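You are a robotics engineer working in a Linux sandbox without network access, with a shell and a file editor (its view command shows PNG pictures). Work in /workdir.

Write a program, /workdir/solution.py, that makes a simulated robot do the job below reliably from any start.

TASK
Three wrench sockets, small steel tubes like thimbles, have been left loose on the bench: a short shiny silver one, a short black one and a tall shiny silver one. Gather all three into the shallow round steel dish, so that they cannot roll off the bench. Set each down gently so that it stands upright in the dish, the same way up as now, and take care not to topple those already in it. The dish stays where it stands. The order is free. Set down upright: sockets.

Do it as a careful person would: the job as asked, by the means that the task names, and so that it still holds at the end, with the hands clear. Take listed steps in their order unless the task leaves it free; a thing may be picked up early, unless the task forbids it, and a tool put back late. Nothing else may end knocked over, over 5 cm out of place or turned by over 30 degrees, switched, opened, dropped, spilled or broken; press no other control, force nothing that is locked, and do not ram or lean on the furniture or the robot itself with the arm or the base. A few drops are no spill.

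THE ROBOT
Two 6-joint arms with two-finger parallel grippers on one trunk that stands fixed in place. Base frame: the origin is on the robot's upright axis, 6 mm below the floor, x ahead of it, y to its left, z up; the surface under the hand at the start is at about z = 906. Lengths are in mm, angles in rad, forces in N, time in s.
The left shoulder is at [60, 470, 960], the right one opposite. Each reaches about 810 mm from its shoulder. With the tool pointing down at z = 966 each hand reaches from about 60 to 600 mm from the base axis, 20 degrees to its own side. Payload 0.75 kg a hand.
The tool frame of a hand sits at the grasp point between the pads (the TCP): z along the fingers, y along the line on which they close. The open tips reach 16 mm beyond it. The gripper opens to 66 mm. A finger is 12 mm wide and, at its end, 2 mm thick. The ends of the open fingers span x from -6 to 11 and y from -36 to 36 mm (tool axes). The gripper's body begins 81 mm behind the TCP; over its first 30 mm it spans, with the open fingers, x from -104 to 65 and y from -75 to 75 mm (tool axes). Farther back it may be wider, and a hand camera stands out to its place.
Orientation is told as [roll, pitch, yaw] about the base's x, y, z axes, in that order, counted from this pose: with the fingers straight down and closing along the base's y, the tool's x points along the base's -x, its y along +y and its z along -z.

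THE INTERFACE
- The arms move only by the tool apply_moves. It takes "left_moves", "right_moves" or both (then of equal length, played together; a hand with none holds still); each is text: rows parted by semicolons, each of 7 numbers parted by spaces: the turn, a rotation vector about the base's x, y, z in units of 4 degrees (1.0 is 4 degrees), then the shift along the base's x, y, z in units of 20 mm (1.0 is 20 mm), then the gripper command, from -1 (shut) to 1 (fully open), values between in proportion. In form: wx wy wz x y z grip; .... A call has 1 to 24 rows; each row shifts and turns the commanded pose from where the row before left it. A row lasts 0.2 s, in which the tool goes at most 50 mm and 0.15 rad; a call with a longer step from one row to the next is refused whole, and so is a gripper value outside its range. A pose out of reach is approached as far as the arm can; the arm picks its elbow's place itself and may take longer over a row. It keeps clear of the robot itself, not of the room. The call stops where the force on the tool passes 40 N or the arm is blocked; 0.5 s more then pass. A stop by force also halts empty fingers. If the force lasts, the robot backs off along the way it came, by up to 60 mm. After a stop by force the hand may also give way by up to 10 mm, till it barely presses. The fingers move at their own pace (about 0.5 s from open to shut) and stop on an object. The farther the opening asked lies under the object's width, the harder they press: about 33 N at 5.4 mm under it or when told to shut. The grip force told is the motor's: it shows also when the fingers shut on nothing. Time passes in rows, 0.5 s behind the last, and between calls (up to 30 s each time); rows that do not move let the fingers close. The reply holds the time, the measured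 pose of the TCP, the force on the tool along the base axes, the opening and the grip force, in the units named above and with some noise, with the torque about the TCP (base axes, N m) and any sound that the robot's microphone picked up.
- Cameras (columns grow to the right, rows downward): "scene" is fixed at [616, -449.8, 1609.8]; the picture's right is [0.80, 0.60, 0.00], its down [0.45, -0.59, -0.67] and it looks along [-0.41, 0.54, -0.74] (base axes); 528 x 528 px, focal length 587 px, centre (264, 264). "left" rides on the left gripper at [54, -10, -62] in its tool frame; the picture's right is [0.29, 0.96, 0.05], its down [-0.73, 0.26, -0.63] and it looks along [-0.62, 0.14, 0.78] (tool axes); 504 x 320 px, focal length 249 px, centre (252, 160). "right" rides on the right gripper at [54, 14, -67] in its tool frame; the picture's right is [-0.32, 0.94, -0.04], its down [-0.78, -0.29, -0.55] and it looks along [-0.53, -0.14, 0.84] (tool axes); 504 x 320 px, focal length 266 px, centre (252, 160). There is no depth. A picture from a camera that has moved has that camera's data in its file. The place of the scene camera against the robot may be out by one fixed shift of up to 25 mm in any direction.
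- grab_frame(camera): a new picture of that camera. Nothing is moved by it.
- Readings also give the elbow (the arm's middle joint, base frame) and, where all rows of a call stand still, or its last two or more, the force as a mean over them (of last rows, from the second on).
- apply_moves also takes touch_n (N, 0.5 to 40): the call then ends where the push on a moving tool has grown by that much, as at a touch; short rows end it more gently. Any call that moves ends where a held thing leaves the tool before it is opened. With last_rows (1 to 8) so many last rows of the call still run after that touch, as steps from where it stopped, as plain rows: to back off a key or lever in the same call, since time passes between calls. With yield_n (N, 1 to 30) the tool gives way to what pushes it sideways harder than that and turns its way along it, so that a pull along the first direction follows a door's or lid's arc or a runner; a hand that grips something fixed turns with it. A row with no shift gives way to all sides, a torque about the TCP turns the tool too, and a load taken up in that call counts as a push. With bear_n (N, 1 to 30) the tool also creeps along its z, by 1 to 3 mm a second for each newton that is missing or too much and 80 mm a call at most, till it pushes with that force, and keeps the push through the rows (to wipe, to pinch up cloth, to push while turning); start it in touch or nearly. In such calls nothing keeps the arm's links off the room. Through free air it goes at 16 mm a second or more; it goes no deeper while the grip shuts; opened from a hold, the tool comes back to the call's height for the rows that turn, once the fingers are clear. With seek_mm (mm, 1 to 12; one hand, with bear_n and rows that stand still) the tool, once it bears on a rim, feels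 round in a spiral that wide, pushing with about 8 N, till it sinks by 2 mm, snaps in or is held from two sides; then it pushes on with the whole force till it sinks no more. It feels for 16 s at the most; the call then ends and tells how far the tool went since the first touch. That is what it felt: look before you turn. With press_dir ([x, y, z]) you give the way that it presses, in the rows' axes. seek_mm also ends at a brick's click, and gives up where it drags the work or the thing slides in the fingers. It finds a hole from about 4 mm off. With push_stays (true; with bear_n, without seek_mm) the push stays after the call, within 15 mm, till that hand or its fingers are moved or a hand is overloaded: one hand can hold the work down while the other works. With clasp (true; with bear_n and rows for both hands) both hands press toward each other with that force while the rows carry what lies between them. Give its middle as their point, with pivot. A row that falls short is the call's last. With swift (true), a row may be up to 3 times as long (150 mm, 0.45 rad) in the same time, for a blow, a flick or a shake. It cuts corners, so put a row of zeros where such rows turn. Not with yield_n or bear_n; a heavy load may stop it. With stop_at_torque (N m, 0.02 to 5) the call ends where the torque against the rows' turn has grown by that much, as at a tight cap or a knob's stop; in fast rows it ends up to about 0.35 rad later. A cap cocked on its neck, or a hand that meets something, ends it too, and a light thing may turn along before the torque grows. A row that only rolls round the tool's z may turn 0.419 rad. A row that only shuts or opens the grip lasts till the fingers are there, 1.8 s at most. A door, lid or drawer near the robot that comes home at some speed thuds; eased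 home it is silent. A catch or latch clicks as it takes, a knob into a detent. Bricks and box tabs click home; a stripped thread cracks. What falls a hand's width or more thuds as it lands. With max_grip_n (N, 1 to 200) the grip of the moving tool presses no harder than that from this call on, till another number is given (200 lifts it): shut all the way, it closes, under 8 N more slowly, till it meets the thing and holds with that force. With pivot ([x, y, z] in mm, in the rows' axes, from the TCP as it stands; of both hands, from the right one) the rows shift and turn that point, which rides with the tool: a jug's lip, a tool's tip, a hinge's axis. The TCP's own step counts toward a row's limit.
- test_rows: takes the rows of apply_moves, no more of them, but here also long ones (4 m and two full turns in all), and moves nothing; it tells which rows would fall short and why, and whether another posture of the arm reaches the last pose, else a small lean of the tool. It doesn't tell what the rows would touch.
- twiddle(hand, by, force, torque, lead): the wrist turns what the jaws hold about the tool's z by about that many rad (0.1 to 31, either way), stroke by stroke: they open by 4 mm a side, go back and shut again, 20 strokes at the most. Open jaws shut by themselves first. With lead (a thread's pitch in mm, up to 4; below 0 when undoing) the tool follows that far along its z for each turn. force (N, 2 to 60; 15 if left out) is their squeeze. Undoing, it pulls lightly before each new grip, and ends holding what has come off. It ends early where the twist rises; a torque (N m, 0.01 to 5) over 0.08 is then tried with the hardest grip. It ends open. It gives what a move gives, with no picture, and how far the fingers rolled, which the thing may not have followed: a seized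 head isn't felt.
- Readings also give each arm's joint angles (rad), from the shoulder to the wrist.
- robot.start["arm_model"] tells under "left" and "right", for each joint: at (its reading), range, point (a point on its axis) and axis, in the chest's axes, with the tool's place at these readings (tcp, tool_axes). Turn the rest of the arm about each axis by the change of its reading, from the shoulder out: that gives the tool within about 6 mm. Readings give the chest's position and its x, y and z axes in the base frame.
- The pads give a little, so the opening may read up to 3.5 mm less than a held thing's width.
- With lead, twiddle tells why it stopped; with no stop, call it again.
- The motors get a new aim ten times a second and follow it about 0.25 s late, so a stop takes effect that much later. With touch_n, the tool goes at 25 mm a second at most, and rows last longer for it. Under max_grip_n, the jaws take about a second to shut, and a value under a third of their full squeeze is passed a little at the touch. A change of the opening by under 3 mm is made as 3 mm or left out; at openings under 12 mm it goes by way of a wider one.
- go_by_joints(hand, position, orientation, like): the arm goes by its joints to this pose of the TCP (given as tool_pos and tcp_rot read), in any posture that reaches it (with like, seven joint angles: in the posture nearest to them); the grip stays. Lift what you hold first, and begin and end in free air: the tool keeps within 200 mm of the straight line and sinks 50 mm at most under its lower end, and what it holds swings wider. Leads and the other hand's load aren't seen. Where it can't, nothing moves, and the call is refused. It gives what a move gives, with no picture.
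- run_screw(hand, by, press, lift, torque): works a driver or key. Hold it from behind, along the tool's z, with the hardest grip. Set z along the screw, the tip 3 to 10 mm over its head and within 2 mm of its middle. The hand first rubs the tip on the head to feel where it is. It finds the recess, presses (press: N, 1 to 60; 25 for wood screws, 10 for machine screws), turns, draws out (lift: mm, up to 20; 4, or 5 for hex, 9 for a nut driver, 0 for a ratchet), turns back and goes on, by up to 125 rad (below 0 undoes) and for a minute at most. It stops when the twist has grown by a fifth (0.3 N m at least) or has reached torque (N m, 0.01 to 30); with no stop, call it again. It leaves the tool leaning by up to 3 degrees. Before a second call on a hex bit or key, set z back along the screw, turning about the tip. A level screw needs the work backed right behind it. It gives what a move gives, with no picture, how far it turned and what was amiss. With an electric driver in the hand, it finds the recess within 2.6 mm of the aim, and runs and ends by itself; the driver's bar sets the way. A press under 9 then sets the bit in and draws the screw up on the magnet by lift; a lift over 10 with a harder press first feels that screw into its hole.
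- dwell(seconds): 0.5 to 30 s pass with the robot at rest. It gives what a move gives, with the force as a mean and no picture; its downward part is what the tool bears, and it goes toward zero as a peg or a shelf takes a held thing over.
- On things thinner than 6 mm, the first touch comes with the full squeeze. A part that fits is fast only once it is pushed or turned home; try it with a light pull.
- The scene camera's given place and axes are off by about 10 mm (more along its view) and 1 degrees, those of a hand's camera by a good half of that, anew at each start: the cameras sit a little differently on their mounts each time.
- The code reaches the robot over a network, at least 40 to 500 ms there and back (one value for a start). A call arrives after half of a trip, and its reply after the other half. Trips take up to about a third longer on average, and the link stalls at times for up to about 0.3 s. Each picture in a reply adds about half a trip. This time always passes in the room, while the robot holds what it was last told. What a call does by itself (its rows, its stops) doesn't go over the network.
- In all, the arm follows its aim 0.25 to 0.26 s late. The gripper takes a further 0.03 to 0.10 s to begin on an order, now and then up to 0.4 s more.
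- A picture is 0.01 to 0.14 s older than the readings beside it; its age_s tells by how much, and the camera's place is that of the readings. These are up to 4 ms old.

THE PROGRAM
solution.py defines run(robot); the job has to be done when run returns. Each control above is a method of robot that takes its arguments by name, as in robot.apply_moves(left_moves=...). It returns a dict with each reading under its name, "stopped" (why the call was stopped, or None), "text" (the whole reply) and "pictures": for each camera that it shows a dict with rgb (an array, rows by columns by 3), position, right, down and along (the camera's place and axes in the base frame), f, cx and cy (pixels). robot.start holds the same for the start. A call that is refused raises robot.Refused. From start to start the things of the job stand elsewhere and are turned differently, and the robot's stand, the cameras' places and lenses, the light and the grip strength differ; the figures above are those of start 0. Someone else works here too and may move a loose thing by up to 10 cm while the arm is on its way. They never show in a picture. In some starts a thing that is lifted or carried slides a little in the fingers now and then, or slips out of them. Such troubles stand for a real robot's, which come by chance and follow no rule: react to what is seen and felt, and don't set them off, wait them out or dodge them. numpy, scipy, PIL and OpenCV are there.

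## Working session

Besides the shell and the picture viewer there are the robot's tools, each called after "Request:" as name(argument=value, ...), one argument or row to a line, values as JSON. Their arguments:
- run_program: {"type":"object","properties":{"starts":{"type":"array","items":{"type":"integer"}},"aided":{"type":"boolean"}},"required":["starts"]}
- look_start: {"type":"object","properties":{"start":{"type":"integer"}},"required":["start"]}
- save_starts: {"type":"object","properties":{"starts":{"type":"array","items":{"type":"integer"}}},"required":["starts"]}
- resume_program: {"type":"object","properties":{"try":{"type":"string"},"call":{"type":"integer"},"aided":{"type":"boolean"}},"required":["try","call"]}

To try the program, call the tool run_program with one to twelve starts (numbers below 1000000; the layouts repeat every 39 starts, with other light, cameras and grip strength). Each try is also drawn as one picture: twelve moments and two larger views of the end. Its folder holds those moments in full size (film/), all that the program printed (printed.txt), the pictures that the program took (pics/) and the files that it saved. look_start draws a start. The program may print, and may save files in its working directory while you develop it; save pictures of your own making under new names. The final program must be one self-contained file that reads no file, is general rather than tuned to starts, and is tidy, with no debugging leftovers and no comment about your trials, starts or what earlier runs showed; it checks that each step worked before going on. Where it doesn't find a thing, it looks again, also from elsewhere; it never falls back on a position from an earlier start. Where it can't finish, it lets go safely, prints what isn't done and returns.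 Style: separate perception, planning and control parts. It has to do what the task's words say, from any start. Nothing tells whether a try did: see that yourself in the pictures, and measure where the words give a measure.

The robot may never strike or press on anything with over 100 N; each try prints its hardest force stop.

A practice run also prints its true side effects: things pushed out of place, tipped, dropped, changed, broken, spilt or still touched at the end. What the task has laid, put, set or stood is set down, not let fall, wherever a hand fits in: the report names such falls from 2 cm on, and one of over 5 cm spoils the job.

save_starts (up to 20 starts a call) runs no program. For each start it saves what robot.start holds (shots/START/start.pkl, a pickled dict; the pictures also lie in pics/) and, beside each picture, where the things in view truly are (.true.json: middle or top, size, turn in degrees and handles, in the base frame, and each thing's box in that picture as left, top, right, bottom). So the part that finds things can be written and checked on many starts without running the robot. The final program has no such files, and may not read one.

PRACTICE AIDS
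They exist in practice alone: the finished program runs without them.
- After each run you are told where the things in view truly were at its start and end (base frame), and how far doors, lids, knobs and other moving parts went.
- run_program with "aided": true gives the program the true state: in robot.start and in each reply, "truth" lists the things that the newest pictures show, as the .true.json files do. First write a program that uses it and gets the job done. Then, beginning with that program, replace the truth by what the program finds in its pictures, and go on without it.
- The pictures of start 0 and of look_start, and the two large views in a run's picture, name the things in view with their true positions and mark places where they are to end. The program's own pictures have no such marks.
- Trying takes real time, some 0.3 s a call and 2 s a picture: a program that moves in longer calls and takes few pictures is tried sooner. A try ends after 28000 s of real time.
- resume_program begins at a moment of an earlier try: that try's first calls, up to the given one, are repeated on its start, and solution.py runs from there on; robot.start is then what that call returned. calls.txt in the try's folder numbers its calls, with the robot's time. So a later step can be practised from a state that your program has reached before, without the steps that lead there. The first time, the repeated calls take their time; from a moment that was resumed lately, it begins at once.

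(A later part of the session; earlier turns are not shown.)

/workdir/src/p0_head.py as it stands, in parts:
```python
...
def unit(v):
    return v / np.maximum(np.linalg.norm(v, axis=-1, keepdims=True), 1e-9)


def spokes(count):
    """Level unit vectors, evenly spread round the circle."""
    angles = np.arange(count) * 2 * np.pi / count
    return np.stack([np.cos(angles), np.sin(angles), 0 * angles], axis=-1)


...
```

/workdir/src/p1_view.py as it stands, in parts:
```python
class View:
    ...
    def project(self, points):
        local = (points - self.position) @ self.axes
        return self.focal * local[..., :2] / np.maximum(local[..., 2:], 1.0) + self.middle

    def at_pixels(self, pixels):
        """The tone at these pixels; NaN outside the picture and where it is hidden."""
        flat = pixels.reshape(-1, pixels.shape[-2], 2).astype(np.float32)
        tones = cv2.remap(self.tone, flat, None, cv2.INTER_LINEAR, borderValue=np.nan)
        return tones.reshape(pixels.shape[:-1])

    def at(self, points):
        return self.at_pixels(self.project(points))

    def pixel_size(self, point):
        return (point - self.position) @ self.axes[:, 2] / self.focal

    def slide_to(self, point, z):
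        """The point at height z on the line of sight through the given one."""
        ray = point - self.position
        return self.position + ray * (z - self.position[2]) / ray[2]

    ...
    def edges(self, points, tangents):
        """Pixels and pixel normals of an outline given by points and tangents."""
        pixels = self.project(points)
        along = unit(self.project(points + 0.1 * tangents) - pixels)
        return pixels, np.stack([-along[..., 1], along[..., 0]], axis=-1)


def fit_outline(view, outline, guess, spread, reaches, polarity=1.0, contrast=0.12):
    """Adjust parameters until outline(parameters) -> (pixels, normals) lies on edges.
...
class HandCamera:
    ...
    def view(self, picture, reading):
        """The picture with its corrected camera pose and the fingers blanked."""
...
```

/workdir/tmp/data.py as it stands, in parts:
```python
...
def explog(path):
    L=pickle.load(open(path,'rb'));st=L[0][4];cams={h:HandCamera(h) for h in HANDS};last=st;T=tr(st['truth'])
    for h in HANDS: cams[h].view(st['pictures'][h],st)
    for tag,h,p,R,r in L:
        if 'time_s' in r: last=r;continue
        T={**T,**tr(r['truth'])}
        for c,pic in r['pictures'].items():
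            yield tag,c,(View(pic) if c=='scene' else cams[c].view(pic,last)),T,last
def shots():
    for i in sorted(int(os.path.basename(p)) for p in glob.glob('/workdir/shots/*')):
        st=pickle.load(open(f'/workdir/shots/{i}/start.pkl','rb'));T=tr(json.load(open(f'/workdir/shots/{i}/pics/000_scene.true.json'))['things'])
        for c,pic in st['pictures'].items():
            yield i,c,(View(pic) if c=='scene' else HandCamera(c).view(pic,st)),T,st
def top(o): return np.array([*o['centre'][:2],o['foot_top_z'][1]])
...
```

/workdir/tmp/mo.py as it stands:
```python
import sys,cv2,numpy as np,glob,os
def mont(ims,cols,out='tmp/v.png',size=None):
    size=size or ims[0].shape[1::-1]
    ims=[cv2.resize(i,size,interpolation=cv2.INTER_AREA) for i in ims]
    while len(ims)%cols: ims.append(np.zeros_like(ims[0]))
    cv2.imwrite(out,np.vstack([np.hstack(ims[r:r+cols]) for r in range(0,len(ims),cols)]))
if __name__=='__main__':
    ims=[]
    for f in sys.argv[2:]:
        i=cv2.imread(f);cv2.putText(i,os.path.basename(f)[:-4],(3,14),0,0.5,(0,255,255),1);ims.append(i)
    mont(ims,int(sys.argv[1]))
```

View /workdir/tmp/v.png

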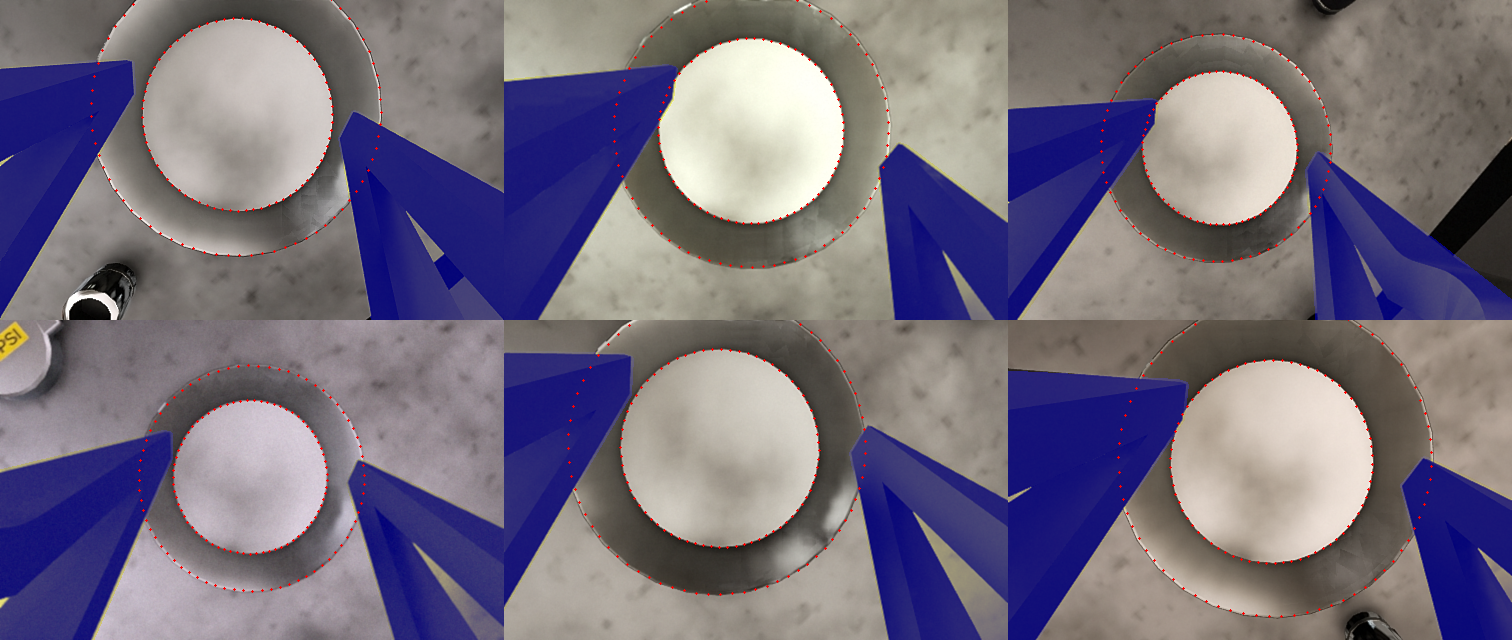

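```bash
cd /workdir && cat > src/p0b_things.py <<'E'


@dataclass(frozen=True)
class Kind:
    """Nominal shape of a socket: a tube, open at the top, on a narrower foot."""
    name: str
    shiny: bool
    height: float
    radius: float
    bore: float
    foot: float


SHORT_SILVER = Kind("short silver socket", True, 34.3, 16.2, 11.15, 13.5)
BLACK = Kind("black socket", False, 34.7, 16.5, 12.2, 14.0)
TALL_SILVER = Kind("tall silver socket", True, 64.0, 18.2, 12.65, 15.5)
KINDS = (SHORT_SILVER, BLACK, TALL_SILVER)


@dataclass
class Socket:
    kind: Kind
    top: np.ndarray
    axis: np.ndarray = field(default_factory=UP.copy)
    score: float = 0.0

    @property
    def base(self):
        return self.top - self.kind.height * self.axis

    @property
    def middle(self):
        return (self.top + self.base) / 2

    @property
    def upright(self):
        return self.axis[2] > 0.9


@dataclass
class Dish:
    """A flat floor of the given radius with a flared wall; base is its middle on the bench."""
    base: np.ndarray
    radius: float
    score: float = 0.0

    @property
    def floor(self):
        return self.base + 0.078 * self.radius * UP

    @property
    def rim(self):
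        return self.base + 0.546 * self.radius * UP

    @property
    def rim_radius(self):
        return 1.275 * self.radius
E
cat > src/p2_find.py <<'E'


def grid(area, z, cell):
    """Points at height z that cover the area (x_low, y_low, x_high, y_high)."""
    xy = np.mgrid[area[0]:area[2]:cell, area[1]:area[3]:cell].reshape(2, -1).T
    return np.column_stack([xy, np.full(len(xy), z)])


def around(point, reach):
    return point[0] - reach, point[1] - reach, point[0] + reach, point[1] + reach


def peaks(points, scores, apart, count):
    """Indices of the best scoring points that lie apart from each other."""
    order, chosen = np.argsort(-scores), []
    while len(order) and len(chosen) < count:
        chosen.append(order[0])
        order = order[np.linalg.norm(points[order] - points[order[0]], axis=1) > apart]
    return chosen


def support(contrast, full, hidden=0.35):
    """Mean over the last axis of how far each contrast reaches the full one."""
    return np.nan_to_num(np.clip(contrast / full, -0.5, 1.0), nan=hidden).mean(axis=-1)


def middle_tone(tones, share=0.5):
    """The quantile of the visible tones along the last axis; NaN if there are none."""
    rank = (np.isfinite(tones).sum(axis=-1, keepdims=True) - 1) * share
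    return np.take_along_axis(np.sort(tones), np.round(rank).astype(int), axis=-1)


def standing_scores(view, kind, tops):
    """How much the picture looks like an upright socket with its top at each point."""
    out = spokes(16)
    tops = tops[:, None]
    rim = view.at(tops + (kind.bore + 1.8) * out)
    bore = view.at(tops + (kind.bore - 2.0) * out)
    core = view.at(tops + 0.4 * kind.bore * out)
    facing = ((view.position - tops) * out).sum(axis=-1, keepdims=True) > 2 * kind.radius
    border = tops + np.where(facing, kind.foot * out - kind.height * UP, kind.radius * out)
    outside = view.at(border + 4.0 * out)
    if kind.shiny:
        beside = view.at(tops + (kind.radius + 2.5) * out)
        chamfer = view.at(tops + (kind.radius - 0.5) * out)
        return (0.7 * support(rim - np.maximum(bore, core), 1.4)
                + 0.3 * support(np.maximum(abs(rim - beside), abs(rim - chamfer)), 0.35))
    bench = middle_tone(outside, 0.7)
    wall = view.at((border + tops) / 2)
    outline = support(outside - view.at(border - 2.5 * out), 0.7)
    dark = support(bench - np.maximum(np.maximum(rim, core), wall), 0.5)
    hollow = support(rim - bore, 0.4)
    return 0.6 * np.minimum(outline, dark) + 0.4 * np.minimum(hollow, dark)


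def fit_mouth(view, socket, depth_spread):
    """Refine where a socket's top is from the edge of its bore."""
    kind = socket.kind
    turn = Rotation.align_vectors([socket.axis], [UP])[0]
    out = turn.apply(spokes(56))
    tangents = np.cross(socket.axis, out)
    sight = unit(socket.top - view.position)
    steps = np.stack([out[0], tangents[0], sight])
    reach = float(np.clip(2.0 / view.pixel_size(socket.top), 1.5, 6.0))
    shift, on_edge = fit_outline(
        view, lambda s: view.edges(socket.top + s @ steps + kind.bore * out, tangents),
        [0, 0, 0], [3, 3, depth_spread], (reach, 0.6 * reach + 0.5, 2),
        contrast=0.25 if kind.shiny else 0.05)
    return replace(socket, top=socket.top + shift @ steps), np.nan_to_num(on_edge).mean()


def tallness(view, top):
    """Above 0 if a socket's wall goes on below a short one's foot, below 0 if it ends there."""
    toward = unit((view.position - top) * [1, 1, 0])
    across = np.cross(UP, toward)
    depths = np.linspace(SHORT_SILVER.height + 9, TALL_SILVER.height - 3, 8)
    front = top + 12 * toward - depths[:, None, None] * UP
    if np.linalg.norm(np.ptp(view.project(front[:, 0]), axis=0)) < 5:
        return 0.0
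    wall = view.at(front + np.linspace(-9, 9, 7)[:, None] * across)
    left, right = (middle_tone(view.at(front + side * np.array([[22], [25], [28]]) * across))
                   for side in (-1, 1))
    busy = np.fmin(abs(wall - left), abs(wall - right)).ravel()
    steps = abs(np.diff(wall, axis=1)).ravel()
    return float(support(busy, 0.8, 0.45) + support(steps, 0.3, 0.45) - 0.9)


def socket_candidates(view, kind, area, bench, count=3):
    tops = grid(area, bench + kind.height, 1.5)
    tops = tops[np.isfinite(view.at_points(tops))]
    halo = view.at(tops[:, None] + (kind.bore + 1.8 if kind.shiny else kind.radius + 4) * spokes(6))
    tops = tops[(halo - view.at_points(tops)[:, None] > 0.4).sum(axis=1) >= 2]
    scores = standing_scores(view, kind, tops)
    found = []
    for index in peaks(tops, scores, 20, count):
        socket, fit = fit_mouth(view, Socket(kind, tops[index]), 15)
        socket.fit = fit
        socket.raw = scores[index]
        socket.rise = socket.base[2] - bench
        socket.look = standing_scores(view, kind, socket.top[None])[0]
        socket.tall = tallness(view, socket.top)
        found.append(socket)
    return found


def dish_outline(view, dish, count):
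    """Pixels and normals of the floor's edge, then of the rim."""
    out = spokes(count)
    points = np.concatenate([dish.floor + dish.radius * out, dish.rim + dish.rim_radius * out])
    return view.edges(points, np.tile(np.cross(UP, out), (2, 1)))


def fit_dish(view, dish, slack=5.0, radius_spread=3.0):
    """Refine the place and size of the dish; its score is the share of its edges seen."""
    count = 72

    def moved(change):
        return Dish(dish.base + [change[0], change[1], 0], dish.radius + change[2])

    def outline(change):
        pixels, normals = dish_outline(view, moved(change), count)
        pixels[count:] += change[3:5] + change[5] * normals[count:]
        return pixels, normals

    pixel = view.pixel_size(dish.floor)
    reach = max(slack / pixel, 3.0)
    overhead = unit(view.position - dish.floor)[2] > 0.9
    change, on_edge = fit_outline(
        view, outline, np.zeros(6), [slack, slack, radius_spread, *[0.5 / pixel] * 3],
        (reach, 0.6 * reach, 3, 2), np.repeat([-1.0 * overhead, 0.0], count), contrast=0.08)
    return replace(moved(change), score=support(on_edge, 1.0, hidden=0.4))


def find_dish(view, area, bench):
    out = spokes(20)
    bases = grid(area, bench, 4.0)
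    bases = bases[np.isfinite(view.at(bases[:, None] + 50 * spokes(4))).sum(axis=1) >= 2]
    found = []
    for radius in (53.0, 57.0, 61.0):
        dish = Dish(bases[:, None], radius)
        scores = 0
        for middle, size in ((dish.floor, dish.radius), (dish.rim, dish.rim_radius)):
            step = view.at(middle + (size - 3) * out) - view.at(middle + (size + 3) * out)
            scores = scores + support(abs(step), 0.25)
        floor = view.at(dish.floor + 0.45 * radius * out[::2])
        scores = scores - support(abs(floor - np.roll(floor, 3, axis=1)), 0.5)
        found += [fit_dish(view, Dish(bases[i], radius)) for i in peaks(bases, scores, 10, 3)]
    return max(found, key=lambda dish: dish.score, default=None)
E
python3 - <<'E'
s=open('/workdir/src/p1_view.py').read()
s=s.replace('''        flat = pixels.reshape(-1, pixels.shape[-2], 2).astype(np.float32)
        tones = cv2.remap(self.tone, flat, None, cv2.INTER_LINEAR, borderValue=np.nan)
        return tones.reshape(pixels.shape[:-1])
''','''        count = pixels.size // 2
        flat = np.zeros((count // 512 + 1, 512, 2), np.float32)
        flat.reshape(-1, 2)[:count] = pixels.reshape(-1, 2)
        tones = cv2.remap(self.tone, flat, None, cv2.INTER_LINEAR, borderValue=np.nan)
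        return tones.ravel()[:count].reshape(pixels.shape[:-1])
''')
open('/workdir/src/p1_view.py','w').write(s)
E
sed -i 's/at_points/at/g' src/p2_find.py
cat > tmp/ev.py <<'E'
from data import *
import time
KK={'21':SHORT_SILVER,'22':BLACK,'24':TALL_SILVER};AREA=(220,-450,700,450)
def allviews():
    for i,c,v,T,st in shots():
        if c=='scene': yield f'{i}{c}',v,T
    for st in [2,4,7,13,14]:
        for n,(tag,c,v,T,last) in enumerate(explog(f'runs/005_start{st}/log.pkl')):
            if n in (0,6,12,14): yield f'r{st}{tag}',v,T
for name,v,T in allviews():
    t0=time.time();s=f'{name:8s}'
    for k,K in KK.items():
        C=socket_candidates(v,K,AREA,901);s+=f' |{k}: '
        for c in C:
            lab='--'
            for k2 in KK:
                t=top(T[k2])
                if np.linalg.norm(v.slide_to(c.top,t[2])-t)<(55 if 'scene' in name else 30): lab=k2
            if c.look>.5 or lab==k: s+=f'{lab} {c.look:.2f} f{c.fit:.1f} z{c.rise:.0f}'+(f' t{c.tall:.1f}; ' if K.shiny else '; ')
    d=find_dish(v,AREA,901)
    print(s,'| D',np.round(d.base[:2]-T['pa']['centre'][:2]),f"{d.radius/T['pa']['size'][0]:.3f} {d.score:.2f}",f'{time.time()-t0:.1f}s')
E
python3 tmp/ev.py
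```

```text
0scene   |21: 21 0.94 f1.0 z-4 t-0.2; 24 0.99 f1.0 z17 t0.5;  |22: 22 0.94 f1.0 z14;  |24: 24 0.94 f1.0 z-2 t0.5; 21 0.70 f1.0 z-19 t-0.2; 22 0.55 f0.9 z-17 t-0.3;  | D [-14.  16.] 0.404 0.95 0.7s
1scene   |21: 21 0.93 f1.0 z-8 t-0.6; -- 0.83 f1.0 z14 t0.6; 22 0.62 f1.0 z14 t-0.3;  |22: 22 1.00 f1.0 z5; 22 0.55 f0.9 z8;  |24: -- 0.96 f1.0 z-1 t0.6; 22 0.70 f1.0 z-4 t-0.3; 22 0.57 f0.9 z5 t-0.8;  | D [-48.  -7.] 0.399 0.96 0.8s
2scene   |21: 21 0.92 f1.0 z3 t-0.8; 22 0.76 f1.0 z6 t-0.8; 24 0.73 f0.8 z10 t-0.1;  |22: 22 0.88 f1.0 z2; 22 0.43 f0.8 z7;  |24: 24 0.89 f1.0 z8 t-0.0; 22 0.66 f1.0 z-4 t-0.8; 21 0.71 f1.0 z-11 t-0.8;  | D [ 33. -16.] 0.402 0.94 0.8s
3scene   |21: 24 0.97 f1.0 z16 t0.6; 21 0.95 f1.0 z-8 t-0.3; 22 0.67 f1.0 z23 t-0.2;  |22: 22 0.96 f1.0 z-1;  |24: 24 0.98 f1.0 z-8 t0.5; 22 0.72 f1.0 z-23 t-0.2; 21 0.51 f0.8 z6 t-0.8;  | D [ -4. -10.] 0.389 0.98 0.7s
4scene   |21: 21 0.91 f1.0 z-5 t-0.6; 24 0.94 f1.0 z17 t0.6; 22 0.84 f1.0 z22 t-0.6;  |22: 22 0.95 f1.0 z-3; 22 0.51 f0.8 z25;  |24: 24 0.95 f1.0 z-1 t0.7; 22 0.85 f1.0 z-28 t-0.5; 22 0.58 f0.8 z8 t-0.8;  | D [-16.  -9.] 0.393 0.92 0.6s
5scene   |21: 21 0.97 f1.0 z-7 t-0.5; 24 0.96 f1.0 z18 t0.4; 22 0.88 f1.0 z15 t-0.5;  |22: 22 0.99 f1.0 z-0; 22 0.42 f0.6 z12;  |24: 24 0.99 f1.0 z-1 t0.4; 22 0.86 f1.0 z-14 t-0.5;  | D [ -8. -24.] 0.391 0.78 0.7s
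6scene   |21: 24 0.97 f1.0 z12 t0.5; 21 0.93 f1.0 z-14 t-0.3; 22 0.75 f1.0 z25 t-0.2;  |22: 22 0.93 f1.0 z-9; 22 0.41 f0.7 z-1;  |24: 24 0.91 f1.0 z-15 t0.5; 22 0.75 f1.0 z-40 t-0.2;  | D [15. 16.] 0.381 0.88 0.6s
7scene   |21: 21 1.00 f1.0 z12 t0.0; 24 0.72 f0.9 z33 t0.4; 22 0.61 f0.9 z26 t-0.2;  |22: 22 0.86 f1.0 z8;  |24: 24 0.99 f1.0 z7 t0.5; 22 0.65 f1.0 z-17 t-0.2; 21 0.98 f1.0 z-46 t0.0;  | D [12.  7.] 0.400 0.83 0.7s
8scene   |21: 21 0.94 f1.0 z-11 t-0.2; 24 0.95 f1.0 z30 t0.8; 22 0.70 f0.9 z30 t-0.3;  |22: 22 0.95 f1.0 z-5; 22 0.37 f0.6 z2;  |24: 24 1.00 f1.0 z-11 t0.8; 22 0.70 f0.9 z-36 t-0.3; -- 0.51 f0.8 z6 t-0.8;  | D [  5. -19.] 0.383 0.98 0.6s
9scene   |21: 24 0.96 f1.0 z13 t0.2; 21 0.97 f1.0 z-13 t-0.4; 22 0.75 f1.0 z6 t-0.3;  |22: 22 0.83 f1.0 z0; 22 0.52 f0.7 z8;  |24: 24 0.99 f1.0 z-14 t0.2; 22 0.68 f1.0 z-4 t-0.3;  | D [12.  6.] 0.381 0.92 0.8s
10scene  |21: 21 1.00 f1.0 z14 t-0.2; 24 0.79 f1.0 z31 t0.4; 22 0.71 f1.0 z25 t-0.2;  |22: 22 0.99 f1.0 z4; 22 0.43 f0.7 z10;  |24: 24 1.00 f1.0 z6 t0.4; 22 0.76 f1.0 z-19 t-0.2; 21 0.98 f1.0 z-50 t-0.1;  | D [ 4. -9.] 0.392 0.96 0.8s
11scene  |21: 21 0.96 f1.0 z8 t0.1; 24 0.91 f1.0 z27 t0.5; 22 0.69 f1.0 z27 t-0.4;  |22: 22 0.97 f1.0 z3; 22 0.50 f0.8 z6;  |24: 24 0.98 f1.0 z-10 t0.6; 22 0.74 f1.0 z-24 t-0.3; 21 0.88 f1.0 z-57 t0.3;  | D [ 20. -19.] 0.391 0.97 0.7s
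12scene  |21: 24 0.98 f1.0 z8 t0.6; 21 0.79 f1.0 z-4 t-0.3; 22 0.83 f1.0 z20 t-0.2;  |22: 22 0.95 f1.0 z3; 22 0.61 f0.7 z18;  |24: 24 0.81 f1.0 z-4 t0.7; 22 0.86 f1.0 z-17 t-0.2; 22 0.65 f0.8 z11 t-0.8;  | D [ 9. 14.] 0.403 0.92 0.9s
13scene  |21: 21 1.00 f1.0 z6 t-0.3; 22 0.80 f1.0 z19 t0.1; 24 0.92 f1.0 z43 t0.4;  |22: 22 0.99 f1.0 z-2; 22 0.47 f0.8 z11;  |24: 24 1.00 f1.0 z1 t0.5; 22 0.81 f1.0 z-22 t0.1; 21 0.97 f1.0 z-56 t-0.1;  | D [ 1. 17.] 0.387 0.99 0.7s
14scene  |21: 24 0.97 f1.0 z11 t0.7; 21 0.95 f1.0 z-6 t-0.6; 22 0.65 f1.0 z19 t-0.5;  |22: 22 0.96 f1.0 z2; -- 0.52 f0.6 z3; 24 0.55 f0.7 z5;  |24: 24 0.99 f1.0 z-4 t0.7; 22 0.76 f1.0 z-6 t-0.5; 24 0.54 f0.8 z4 t-0.6;  | D [ 8. 49.] 0.394 0.96 0.8s
15scene  |21: 21 1.00 f1.0 z7 t-0.3; 22 0.90 f1.0 z9 t-0.8; 24 1.00 f1.0 z39 t0.4;  |22: 22 0.94 f1.0 z1;  |24: 24 0.98 f1.0 z6 t0.4; 22 0.81 f1.0 z-9 t-0.8; 21 0.99 f1.0 z-50 t-0.1;  | D [ -7. -33.] 0.398 0.83 0.7s
16scene  |21: 21 0.97 f1.0 z-2 t-0.6; 22 0.87 f1.0 z25 t-0.5; 24 0.88 f1.0 z21 t0.7;  |22: 22 0.99 f1.0 z-3; 22 0.50 f0.8 z12;  |24: 24 0.95 f1.0 z2 t0.7; 22 0.87 f1.0 z-30 t-0.4; 21 0.89 f1.0 z-37 t-0.6;  | D [-9. -7.] 0.384 0.97 0.6s
17scene  |21: 24 0.96 f1.0 z21 t0.6; 21 1.00 f1.0 z-14 t0.0; 22 0.65 f1.0 z16 t-0.1;  |22: 22 1.00 f1.0 z-6; -- 0.58 f0.6 z3;  |24: 24 0.99 f1.0 z-14 t0.6; 22 0.58 f1.0 z4 t-0.0; -- 0.53 f0.6 z-8 t0.0;  | D [-16.   7.] 0.388 1.00 0.8s
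18scene  |21: 21 0.99 f1.0 z-4 t-0.1; 24 0.94 f1.0 z32 t0.7; 21 0.59 f0.7 z-5 t-0.8;  |22: 22 0.82 f0.9 z16; 24 0.51 f0.8 z11;  |24: 24 1.00 f1.0 z3 t0.7; 24 0.60 f0.8 z-0 t-0.7; 21 0.69 f1.0 z-25 t-0.1;  | D [26. -1.] 0.395 0.97 0.8s
19scene  |21: 21 0.98 f1.0 z-1 t-0.6; 24 0.98 f1.0 z13 t0.8; 22 0.92 f1.0 z26 t-0.5;  |22: 22 0.96 f1.0 z1; 22 0.51 f0.7 z29;  |24: 24 0.95 f1.0 z-3 t0.8; 22 0.92 f1.0 z-27 t-0.5; 22 0.62 f0.8 z17 t-0.8;  | D [4. 2.] 0.393 0.88 0.7s
39scene  |21: 21 0.97 f1.0 z-8 t-0.3; 24 0.86 f1.0 z20 t0.6; 22 0.59 f1.0 z28 t-0.3;  |22: 22 0.96 f1.0 z4; 22 0.46 f0.7 z-1;  |24: 24 0.96 f1.0 z-2 t0.6; 22 0.68 f1.0 z-22 t-0.3; 21 0.60 f1.0 z-29 t-0.4;  | D [-2. -7.] 0.398 0.95 0.7s
40scene  |21: 21 0.99 f1.0 z-4 t-0.3; 24 0.95 f1.0 z32 t0.5; 24 0.63 f0.8 z-3 t-0.5;  |22: 22 0.99 f1.0 z-7;  |24: 24 0.99 f1.0 z-7 t0.5; 22 0.64 f0.9 z-28 t-0.3;  | D [-2. -6.] 0.382 0.99 0.7s
41scene  |21: 24 0.88 f1.0 z5 t0.0; 21 0.76 f1.0 z-11 t0.0; -- 0.56 f0.9 z-1 t0.0;  |22: 22 0.93 f1.0 z10; 24 0.50 f0.5 z4;  |24: 24 0.82 f1.0 z-12 t0.0; 22 0.60 f1.0 z2 t0.0;  | D [ 33. -22.] 0.383 0.98 1.0s
42scene  |21: 21 0.94 f1.0 z-1 t-0.3; 24 0.95 f1.0 z9 t0.7; 22 0.85 f1.0 z19 t-0.2;  |22: 22 1.00 f1.0 z7; 22 0.49 f0.6 z7;  |24: 24 0.95 f1.0 z3 t0.7; 22 0.93 f1.0 z-6 t-0.2; 21 0.67 f1.0 z-9 t-0.3;  | D [ 7. 32.] 0.398 0.87 0.7s
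43scene  |21: 21 0.99 f1.0 z-14 t-0.3; 24 0.97 f1.0 z27 t0.4; 22 0.58 f0.9 z29 t0.0;  |22: 22 0.98 f1.0 z-3;  |24: 24 0.99 f1.0 z-13 t0.4; 22 0.61 f0.9 z-30 t0.0; 21 0.66 f1.0 z-32 t-0.3;  | D [14. 18.] 0.392 0.98 0.7s
44scene  |21: 21 0.97 f1.0 z-13 t-0.4; 24 0.96 f1.0 z22 t0.6; 21 0.50 f0.7 z0 t-0.8;  |22: 22 0.88 f1.0 z6; 24 0.57 f0.4 z3;  |24: 24 0.99 f1.0 z-9 t0.6; 24 0.48 f0.7 z-2 t-0.5;  | D [ 10. -11.] 0.385 0.99 0.7s
45scene  |21: 21 1.00 f1.0 z12 t-0.2; 22 0.92 f1.0 z23 t-0.2; 24 0.71 f0.7 z29 t0.4;  |22: 22 0.91 f1.0 z-4; 22 0.55 f0.7 z21;  |24: 24 1.00 f1.0 z7 t0.6; 22 0.92 f1.0 z-29 t-0.2; 21 0.98 f1.0 z-59 t-0.1;  | D [ 7. 11.] 0.387 0.98 0.6s
46scene  |21: 21 0.99 f1.0 z-13 t-0.2; 24 1.00 f1.0 z25 t0.5; 24 0.54 f0.7 z-0 t-0.5;  |22: 22 0.88 f1.0 z8;  |24: 24 1.00 f1.0 z-12 t0.5; 21 0.61 f0.9 z-24 t-0.3;  | D [-22.  13.] 0.393 0.97 0.7s
47scene  |21: 21 0.95 f1.0 z-6 t-0.4; 24 0.99 f1.0 z26 t0.7; 22 0.82 f1.0 z34 t-0.3;  |22: 22 0.97 f1.0 z4; 22 0.49 f0.8 z8;  |24: 24 1.00 f1.0 z-4 t0.7; 22 0.82 f1.0 z-28 t-0.2;  | D [-12.  13.] 0.390 0.90 0.7s
48scene  |21: 21 0.94 f1.0 z1 t-0.6; 22 0.86 f1.0 z19 t-0.6; 24 0.79 f1.0 z27 t0.6;  |22: 22 0.99 f1.0 z0; 22 0.51 f0.7 z3;  |24: 24 1.00 f1.0 z5 t0.7; 22 0.74 f0.9 z1 t-0.5; 21 0.95 f1.0 z-57 t-0.5;  | D [-3. 10.] 0.388 0.96 0.6s
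49scene  |21: 21 1.00 f1.0 z17 t-0.2; 24 0.74 f1.0 z32 t0.3; 22 0.70 f1.0 z30 t-0.1;  |22: 22 0.96 f1.0 z9; 22 0.49 f0.7 z4; 24 0.54 f0.9 z-5;  |24: 24 1.00 f1.0 z8 t0.4; 22 0.75 f1.0 z-18 t-0.0; 21 0.95 f1.0 z-50 t-0.0;  | D [-9.  3.] 0.399 0.99 0.8s
50scene  |21: 21 1.00 f1.0 z-3 t-0.1; 24 0.91 f1.0 z13 t0.6; 22 0.70 f1.0 z15 t-0.6;  |22: 22 0.97 f1.0 z2; 22 0.60 f0.9 z13;  |24: 24 0.97 f1.0 z3 t0.6; 22 0.76 f1.0 z-9 t-0.6; 21 0.72 f1.0 z-27 t-0.1;  | D [-12.  -6.] 0.401 0.95 0.9s
51scene  |21: 24 0.98 f1.0 z13 t0.6; 24 0.85 f1.0 z-1 t-0.0; 22 0.80 f0.9 z40 t-0.0;  |22: 22 0.97 f1.0 z18; 22 0.55 f0.7 z9;  |24: 24 0.90 f1.0 z2 t0.6; 22 0.81 f1.0 z-16 t0.1; 24 0.71 f1.0 z-18 t-0.1;  | D [-22.  16.] 0.404 0.88 0.7s
52scene  |21: 21 1.00 f1.0 z-10 t-0.2; 24 0.96 f1.0 z39 t0.7; 22 0.89 f1.0 z5 t-0.2;  |22: 22 0.89 f1.0 z-12; 24 0.55 f0.8 z13; 22 0.52 f0.7 z14;  |24: 24 1.00 f1.0 z-14 t0.6; 22 0.64 f0.9 z-7 t-0.2; -- 0.55 f0.6 z6 t-0.1;  | D [ 1. -6.] 0.382 0.97 0.7s
53scene  |21: 24 0.98 f1.0 z21 t0.6; 21 0.97 f1.0 z-13 t-0.4; 22 0.64 f1.0 z31 t-0.4;  |22: 22 0.96 f1.0 z-1; -- 0.64 f0.6 z3;  |24: 24 1.00 f1.0 z-14 t0.6; 22 0.67 f1.0 z-32 t-0.4; 24 0.49 f0.6 z-0 t-0.7;  | D [-15.  19.] 0.390 0.97 0.7s
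54scene  |21: 21 0.96 f1.0 z-2 t-0.2; 24 0.91 f1.0 z11 t0.3; 22 0.84 f1.0 z5 t-0.5;  |22: 22 0.94 f1.0 z3;  |24: 24 0.92 f1.0 z-3 t0.4; 22 0.83 f1.0 z-1 t-0.6; 21 0.75 f1.0 z-18 t-0.3;  | D [  1. -19.] 0.407 0.94 1.0s
55scene  |21: 21 0.93 f1.0 z-9 t-0.6; 22 0.89 f1.0 z20 t-0.4; 24 0.96 f1.0 z22 t0.8;  |22: 22 0.97 f1.0 z-9; -- 0.55 f0.9 z3; 22 0.46 f0.8 z11;  |24: 24 0.96 f1.0 z-3 t0.8; 22 0.88 f1.0 z-34 t-0.3; 22 0.60 f0.8 z-1 t-0.8;  | D [ 3. -4.] 0.379 0.98 0.6s
56scene  |21: 21 0.97 f1.0 z-3 t-0.1; 24 0.99 f1.0 z25 t0.8; -- 0.58 f0.9 z3 t-0.8;  |22: 22 0.90 f1.0 z11; 24 0.52 f0.6 z10;  |24: 24 1.00 f1.0 z-0 t0.8; 22 0.62 f0.8 z-20 t-0.2; 21 0.76 f1.0 z-21 t-0.1;  | D [ 18. -12.] 0.389 0.98 0.9s
57scene  |21: 21 0.98 f1.0 z-8 t-0.3; 24 0.99 f1.0 z29 t0.7; 24 0.52 f0.7 z5 t-0.4;  |22: 22 0.78 f1.0 z8; 21 0.51 f0.8 z11;  |24: 24 1.00 f1.0 z-5 t0.7; 22 0.54 f0.7 z-16 t-0.1; 21 0.56 f1.0 z-20 t-0.4;  | D [2. 6.] 0.394 0.96 0.8s
58scene  |21: 21 1.00 f1.0 z10 t-0.3; 22 0.72 f1.0 z31 t-0.3; 24 0.84 f1.0 z40 t0.6;  |22: 22 0.97 f1.0 z8; 22 0.47 f0.8 z2;  |24: 24 1.00 f1.0 z8 t0.5; 22 0.79 f1.0 z-18 t-0.2; 21 1.00 f1.0 z-48 t-0.3;  | D [-31.  -8.] 0.400 0.99 0.6s
r2v21    |21: 21 0.98 f1.0 z6 t0.0;  |22:  |24: 21 0.53 f0.8 z-21 t0.0;  | D [ 7. -6.] 0.404 0.65 0.2s
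r2v24    |21: 24 0.93 f1.0 z51 t0.0;  |22:  |24: 24 0.94 f1.0 z4 t0.0;  | D [-148. -152.] 0.371 0.28 0.2s
r2vpa    |21: 21 1.00 f1.0 z-5 t-0.3; -- 0.53 f0.5 z-22 t-0.8;  |22:  |24:  | D [-5. -7.] 0.380 0.93 0.2s
r2v22    |21: -- 0.64 f0.5 z11 t-0.4; 24 0.72 f0.6 z41 t0.7;  |22: 22 0.81 f1.0 z-5;  |24: 24 0.72 f0.6 z-0 t0.5; -- 0.55 f0.3 z-9 t0.0;  | D [-111. -137.] 0.325 0.37 0.2s
r4v21    |21: 21 0.99 f1.0 z3 t0.0; 24 0.54 f0.3 z10 t0.2;  |22: -- 0.53 f0.6 z-5;  |24: 24 0.69 f0.6 z6 t0.4; -- 0.53 f0.4 z-2 t0.0; 24 0.51 f0.6 z-18 t-0.6;  | D [-185.  -64.] 0.422 0.36 0.2s
r4v24    |21: 24 0.97 f1.0 z51 t0.0;  |22:  |24: 24 0.98 f1.0 z5 t0.0;  | D [-190.  -68.] 0.432 0.31 0.2s
r4vpa    |21: 21 0.52 f0.4 z-24 t-0.8;  |22:  |24:  | D [-4.  3.] 0.387 0.92 0.2s
r4v22    |21:  |22: 22 0.87 f1.0 z6;  |24:  | D [-222. -104.] 0.394 0.23 0.2s
r7v21    |21: 21 0.99 f1.0 z3 t0.0; 24 0.88 f0.7 z47 t0.6; -- 0.51 f0.6 z-17 t-0.7;  |22:  |24: 24 0.95 f1.0 z8 t0.5; 24 0.46 f0.4 z-2 t-0.6;  | D [-2.  4.] 0.385 0.59 0.2s
r7v24    |21: 24 0.96 f1.0 z52 t0.0;  |22:  |24: 24 0.96 f1.0 z6 t0.0;  | D [-225.    1.] 0.433 0.22 0.2s
r7vpa    |21: 21 0.60 f0.8 z-20 t-0.8;  |22:  |24:  | D [-4. -2.] 0.391 0.91 0.2s
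r7v22    |21: -- 0.54 f0.7 z-7 t-0.7; 22 0.52 f1.0 z19 t0.0;  |22: 22 0.84 f1.0 z2;  |24:  | D [  5. -32.] 0.404 0.52 0.2s
r13v21   |21: 21 0.95 f1.0 z1 t0.0; 24 0.70 f0.6 z46 t0.4;  |22:  |24: 24 0.80 f0.8 z13 t0.4; 24 0.46 f0.2 z-5 t-0.7;  | D [-160.   43.] 0.428 0.35 0.2s
r13v24   |21: 21 0.79 f0.7 z-8 t0.2; 24 0.92 f1.0 z47 t0.0;  |22:  |24: 24 0.92 f1.0 z0 t0.0;  | D [-161.  263.] 0.427 0.30 0.2s
r13vpa   |21:  |22: 22 0.37 f0.4 z10;  |24:  | D [-8.  5.] 0.377 0.94 0.2s
r13v22   |21:  |22: 22 0.88 f1.0 z-5;  |24:  | D [  61. -227.] 0.368 0.32 0.2s
r14v21   |21: 21 0.91 f1.0 z9 t0.0;  |22: 24 0.51 f0.7 z-5;  |24: 24 0.43 f0.4 z-18 t-0.6; 21 0.55 f0.7 z-15 t0.0;  | D [-4. -2.] 0.380 0.50 0.2s
r14v24   |21: 24 0.92 f1.0 z54 t0.0;  |22:  |24: 24 0.92 f1.0 z10 t0.0;  | D [-242. -193.] 0.382 0.27 0.2s
r14vpa   |21: 21 0.93 f1.0 z8 t-0.4; 21 0.63 f0.7 z-28 t-0.5;  |22:  |24: 21 0.55 f0.6 z-14 t-0.4;  | D [-4. -7.] 0.390 0.96 0.2s
r14v22   |21:  |22: 22 0.89 f1.0 z-3;  |24:  | D [-238. -138.] 0.316 0.38 0.2s
```

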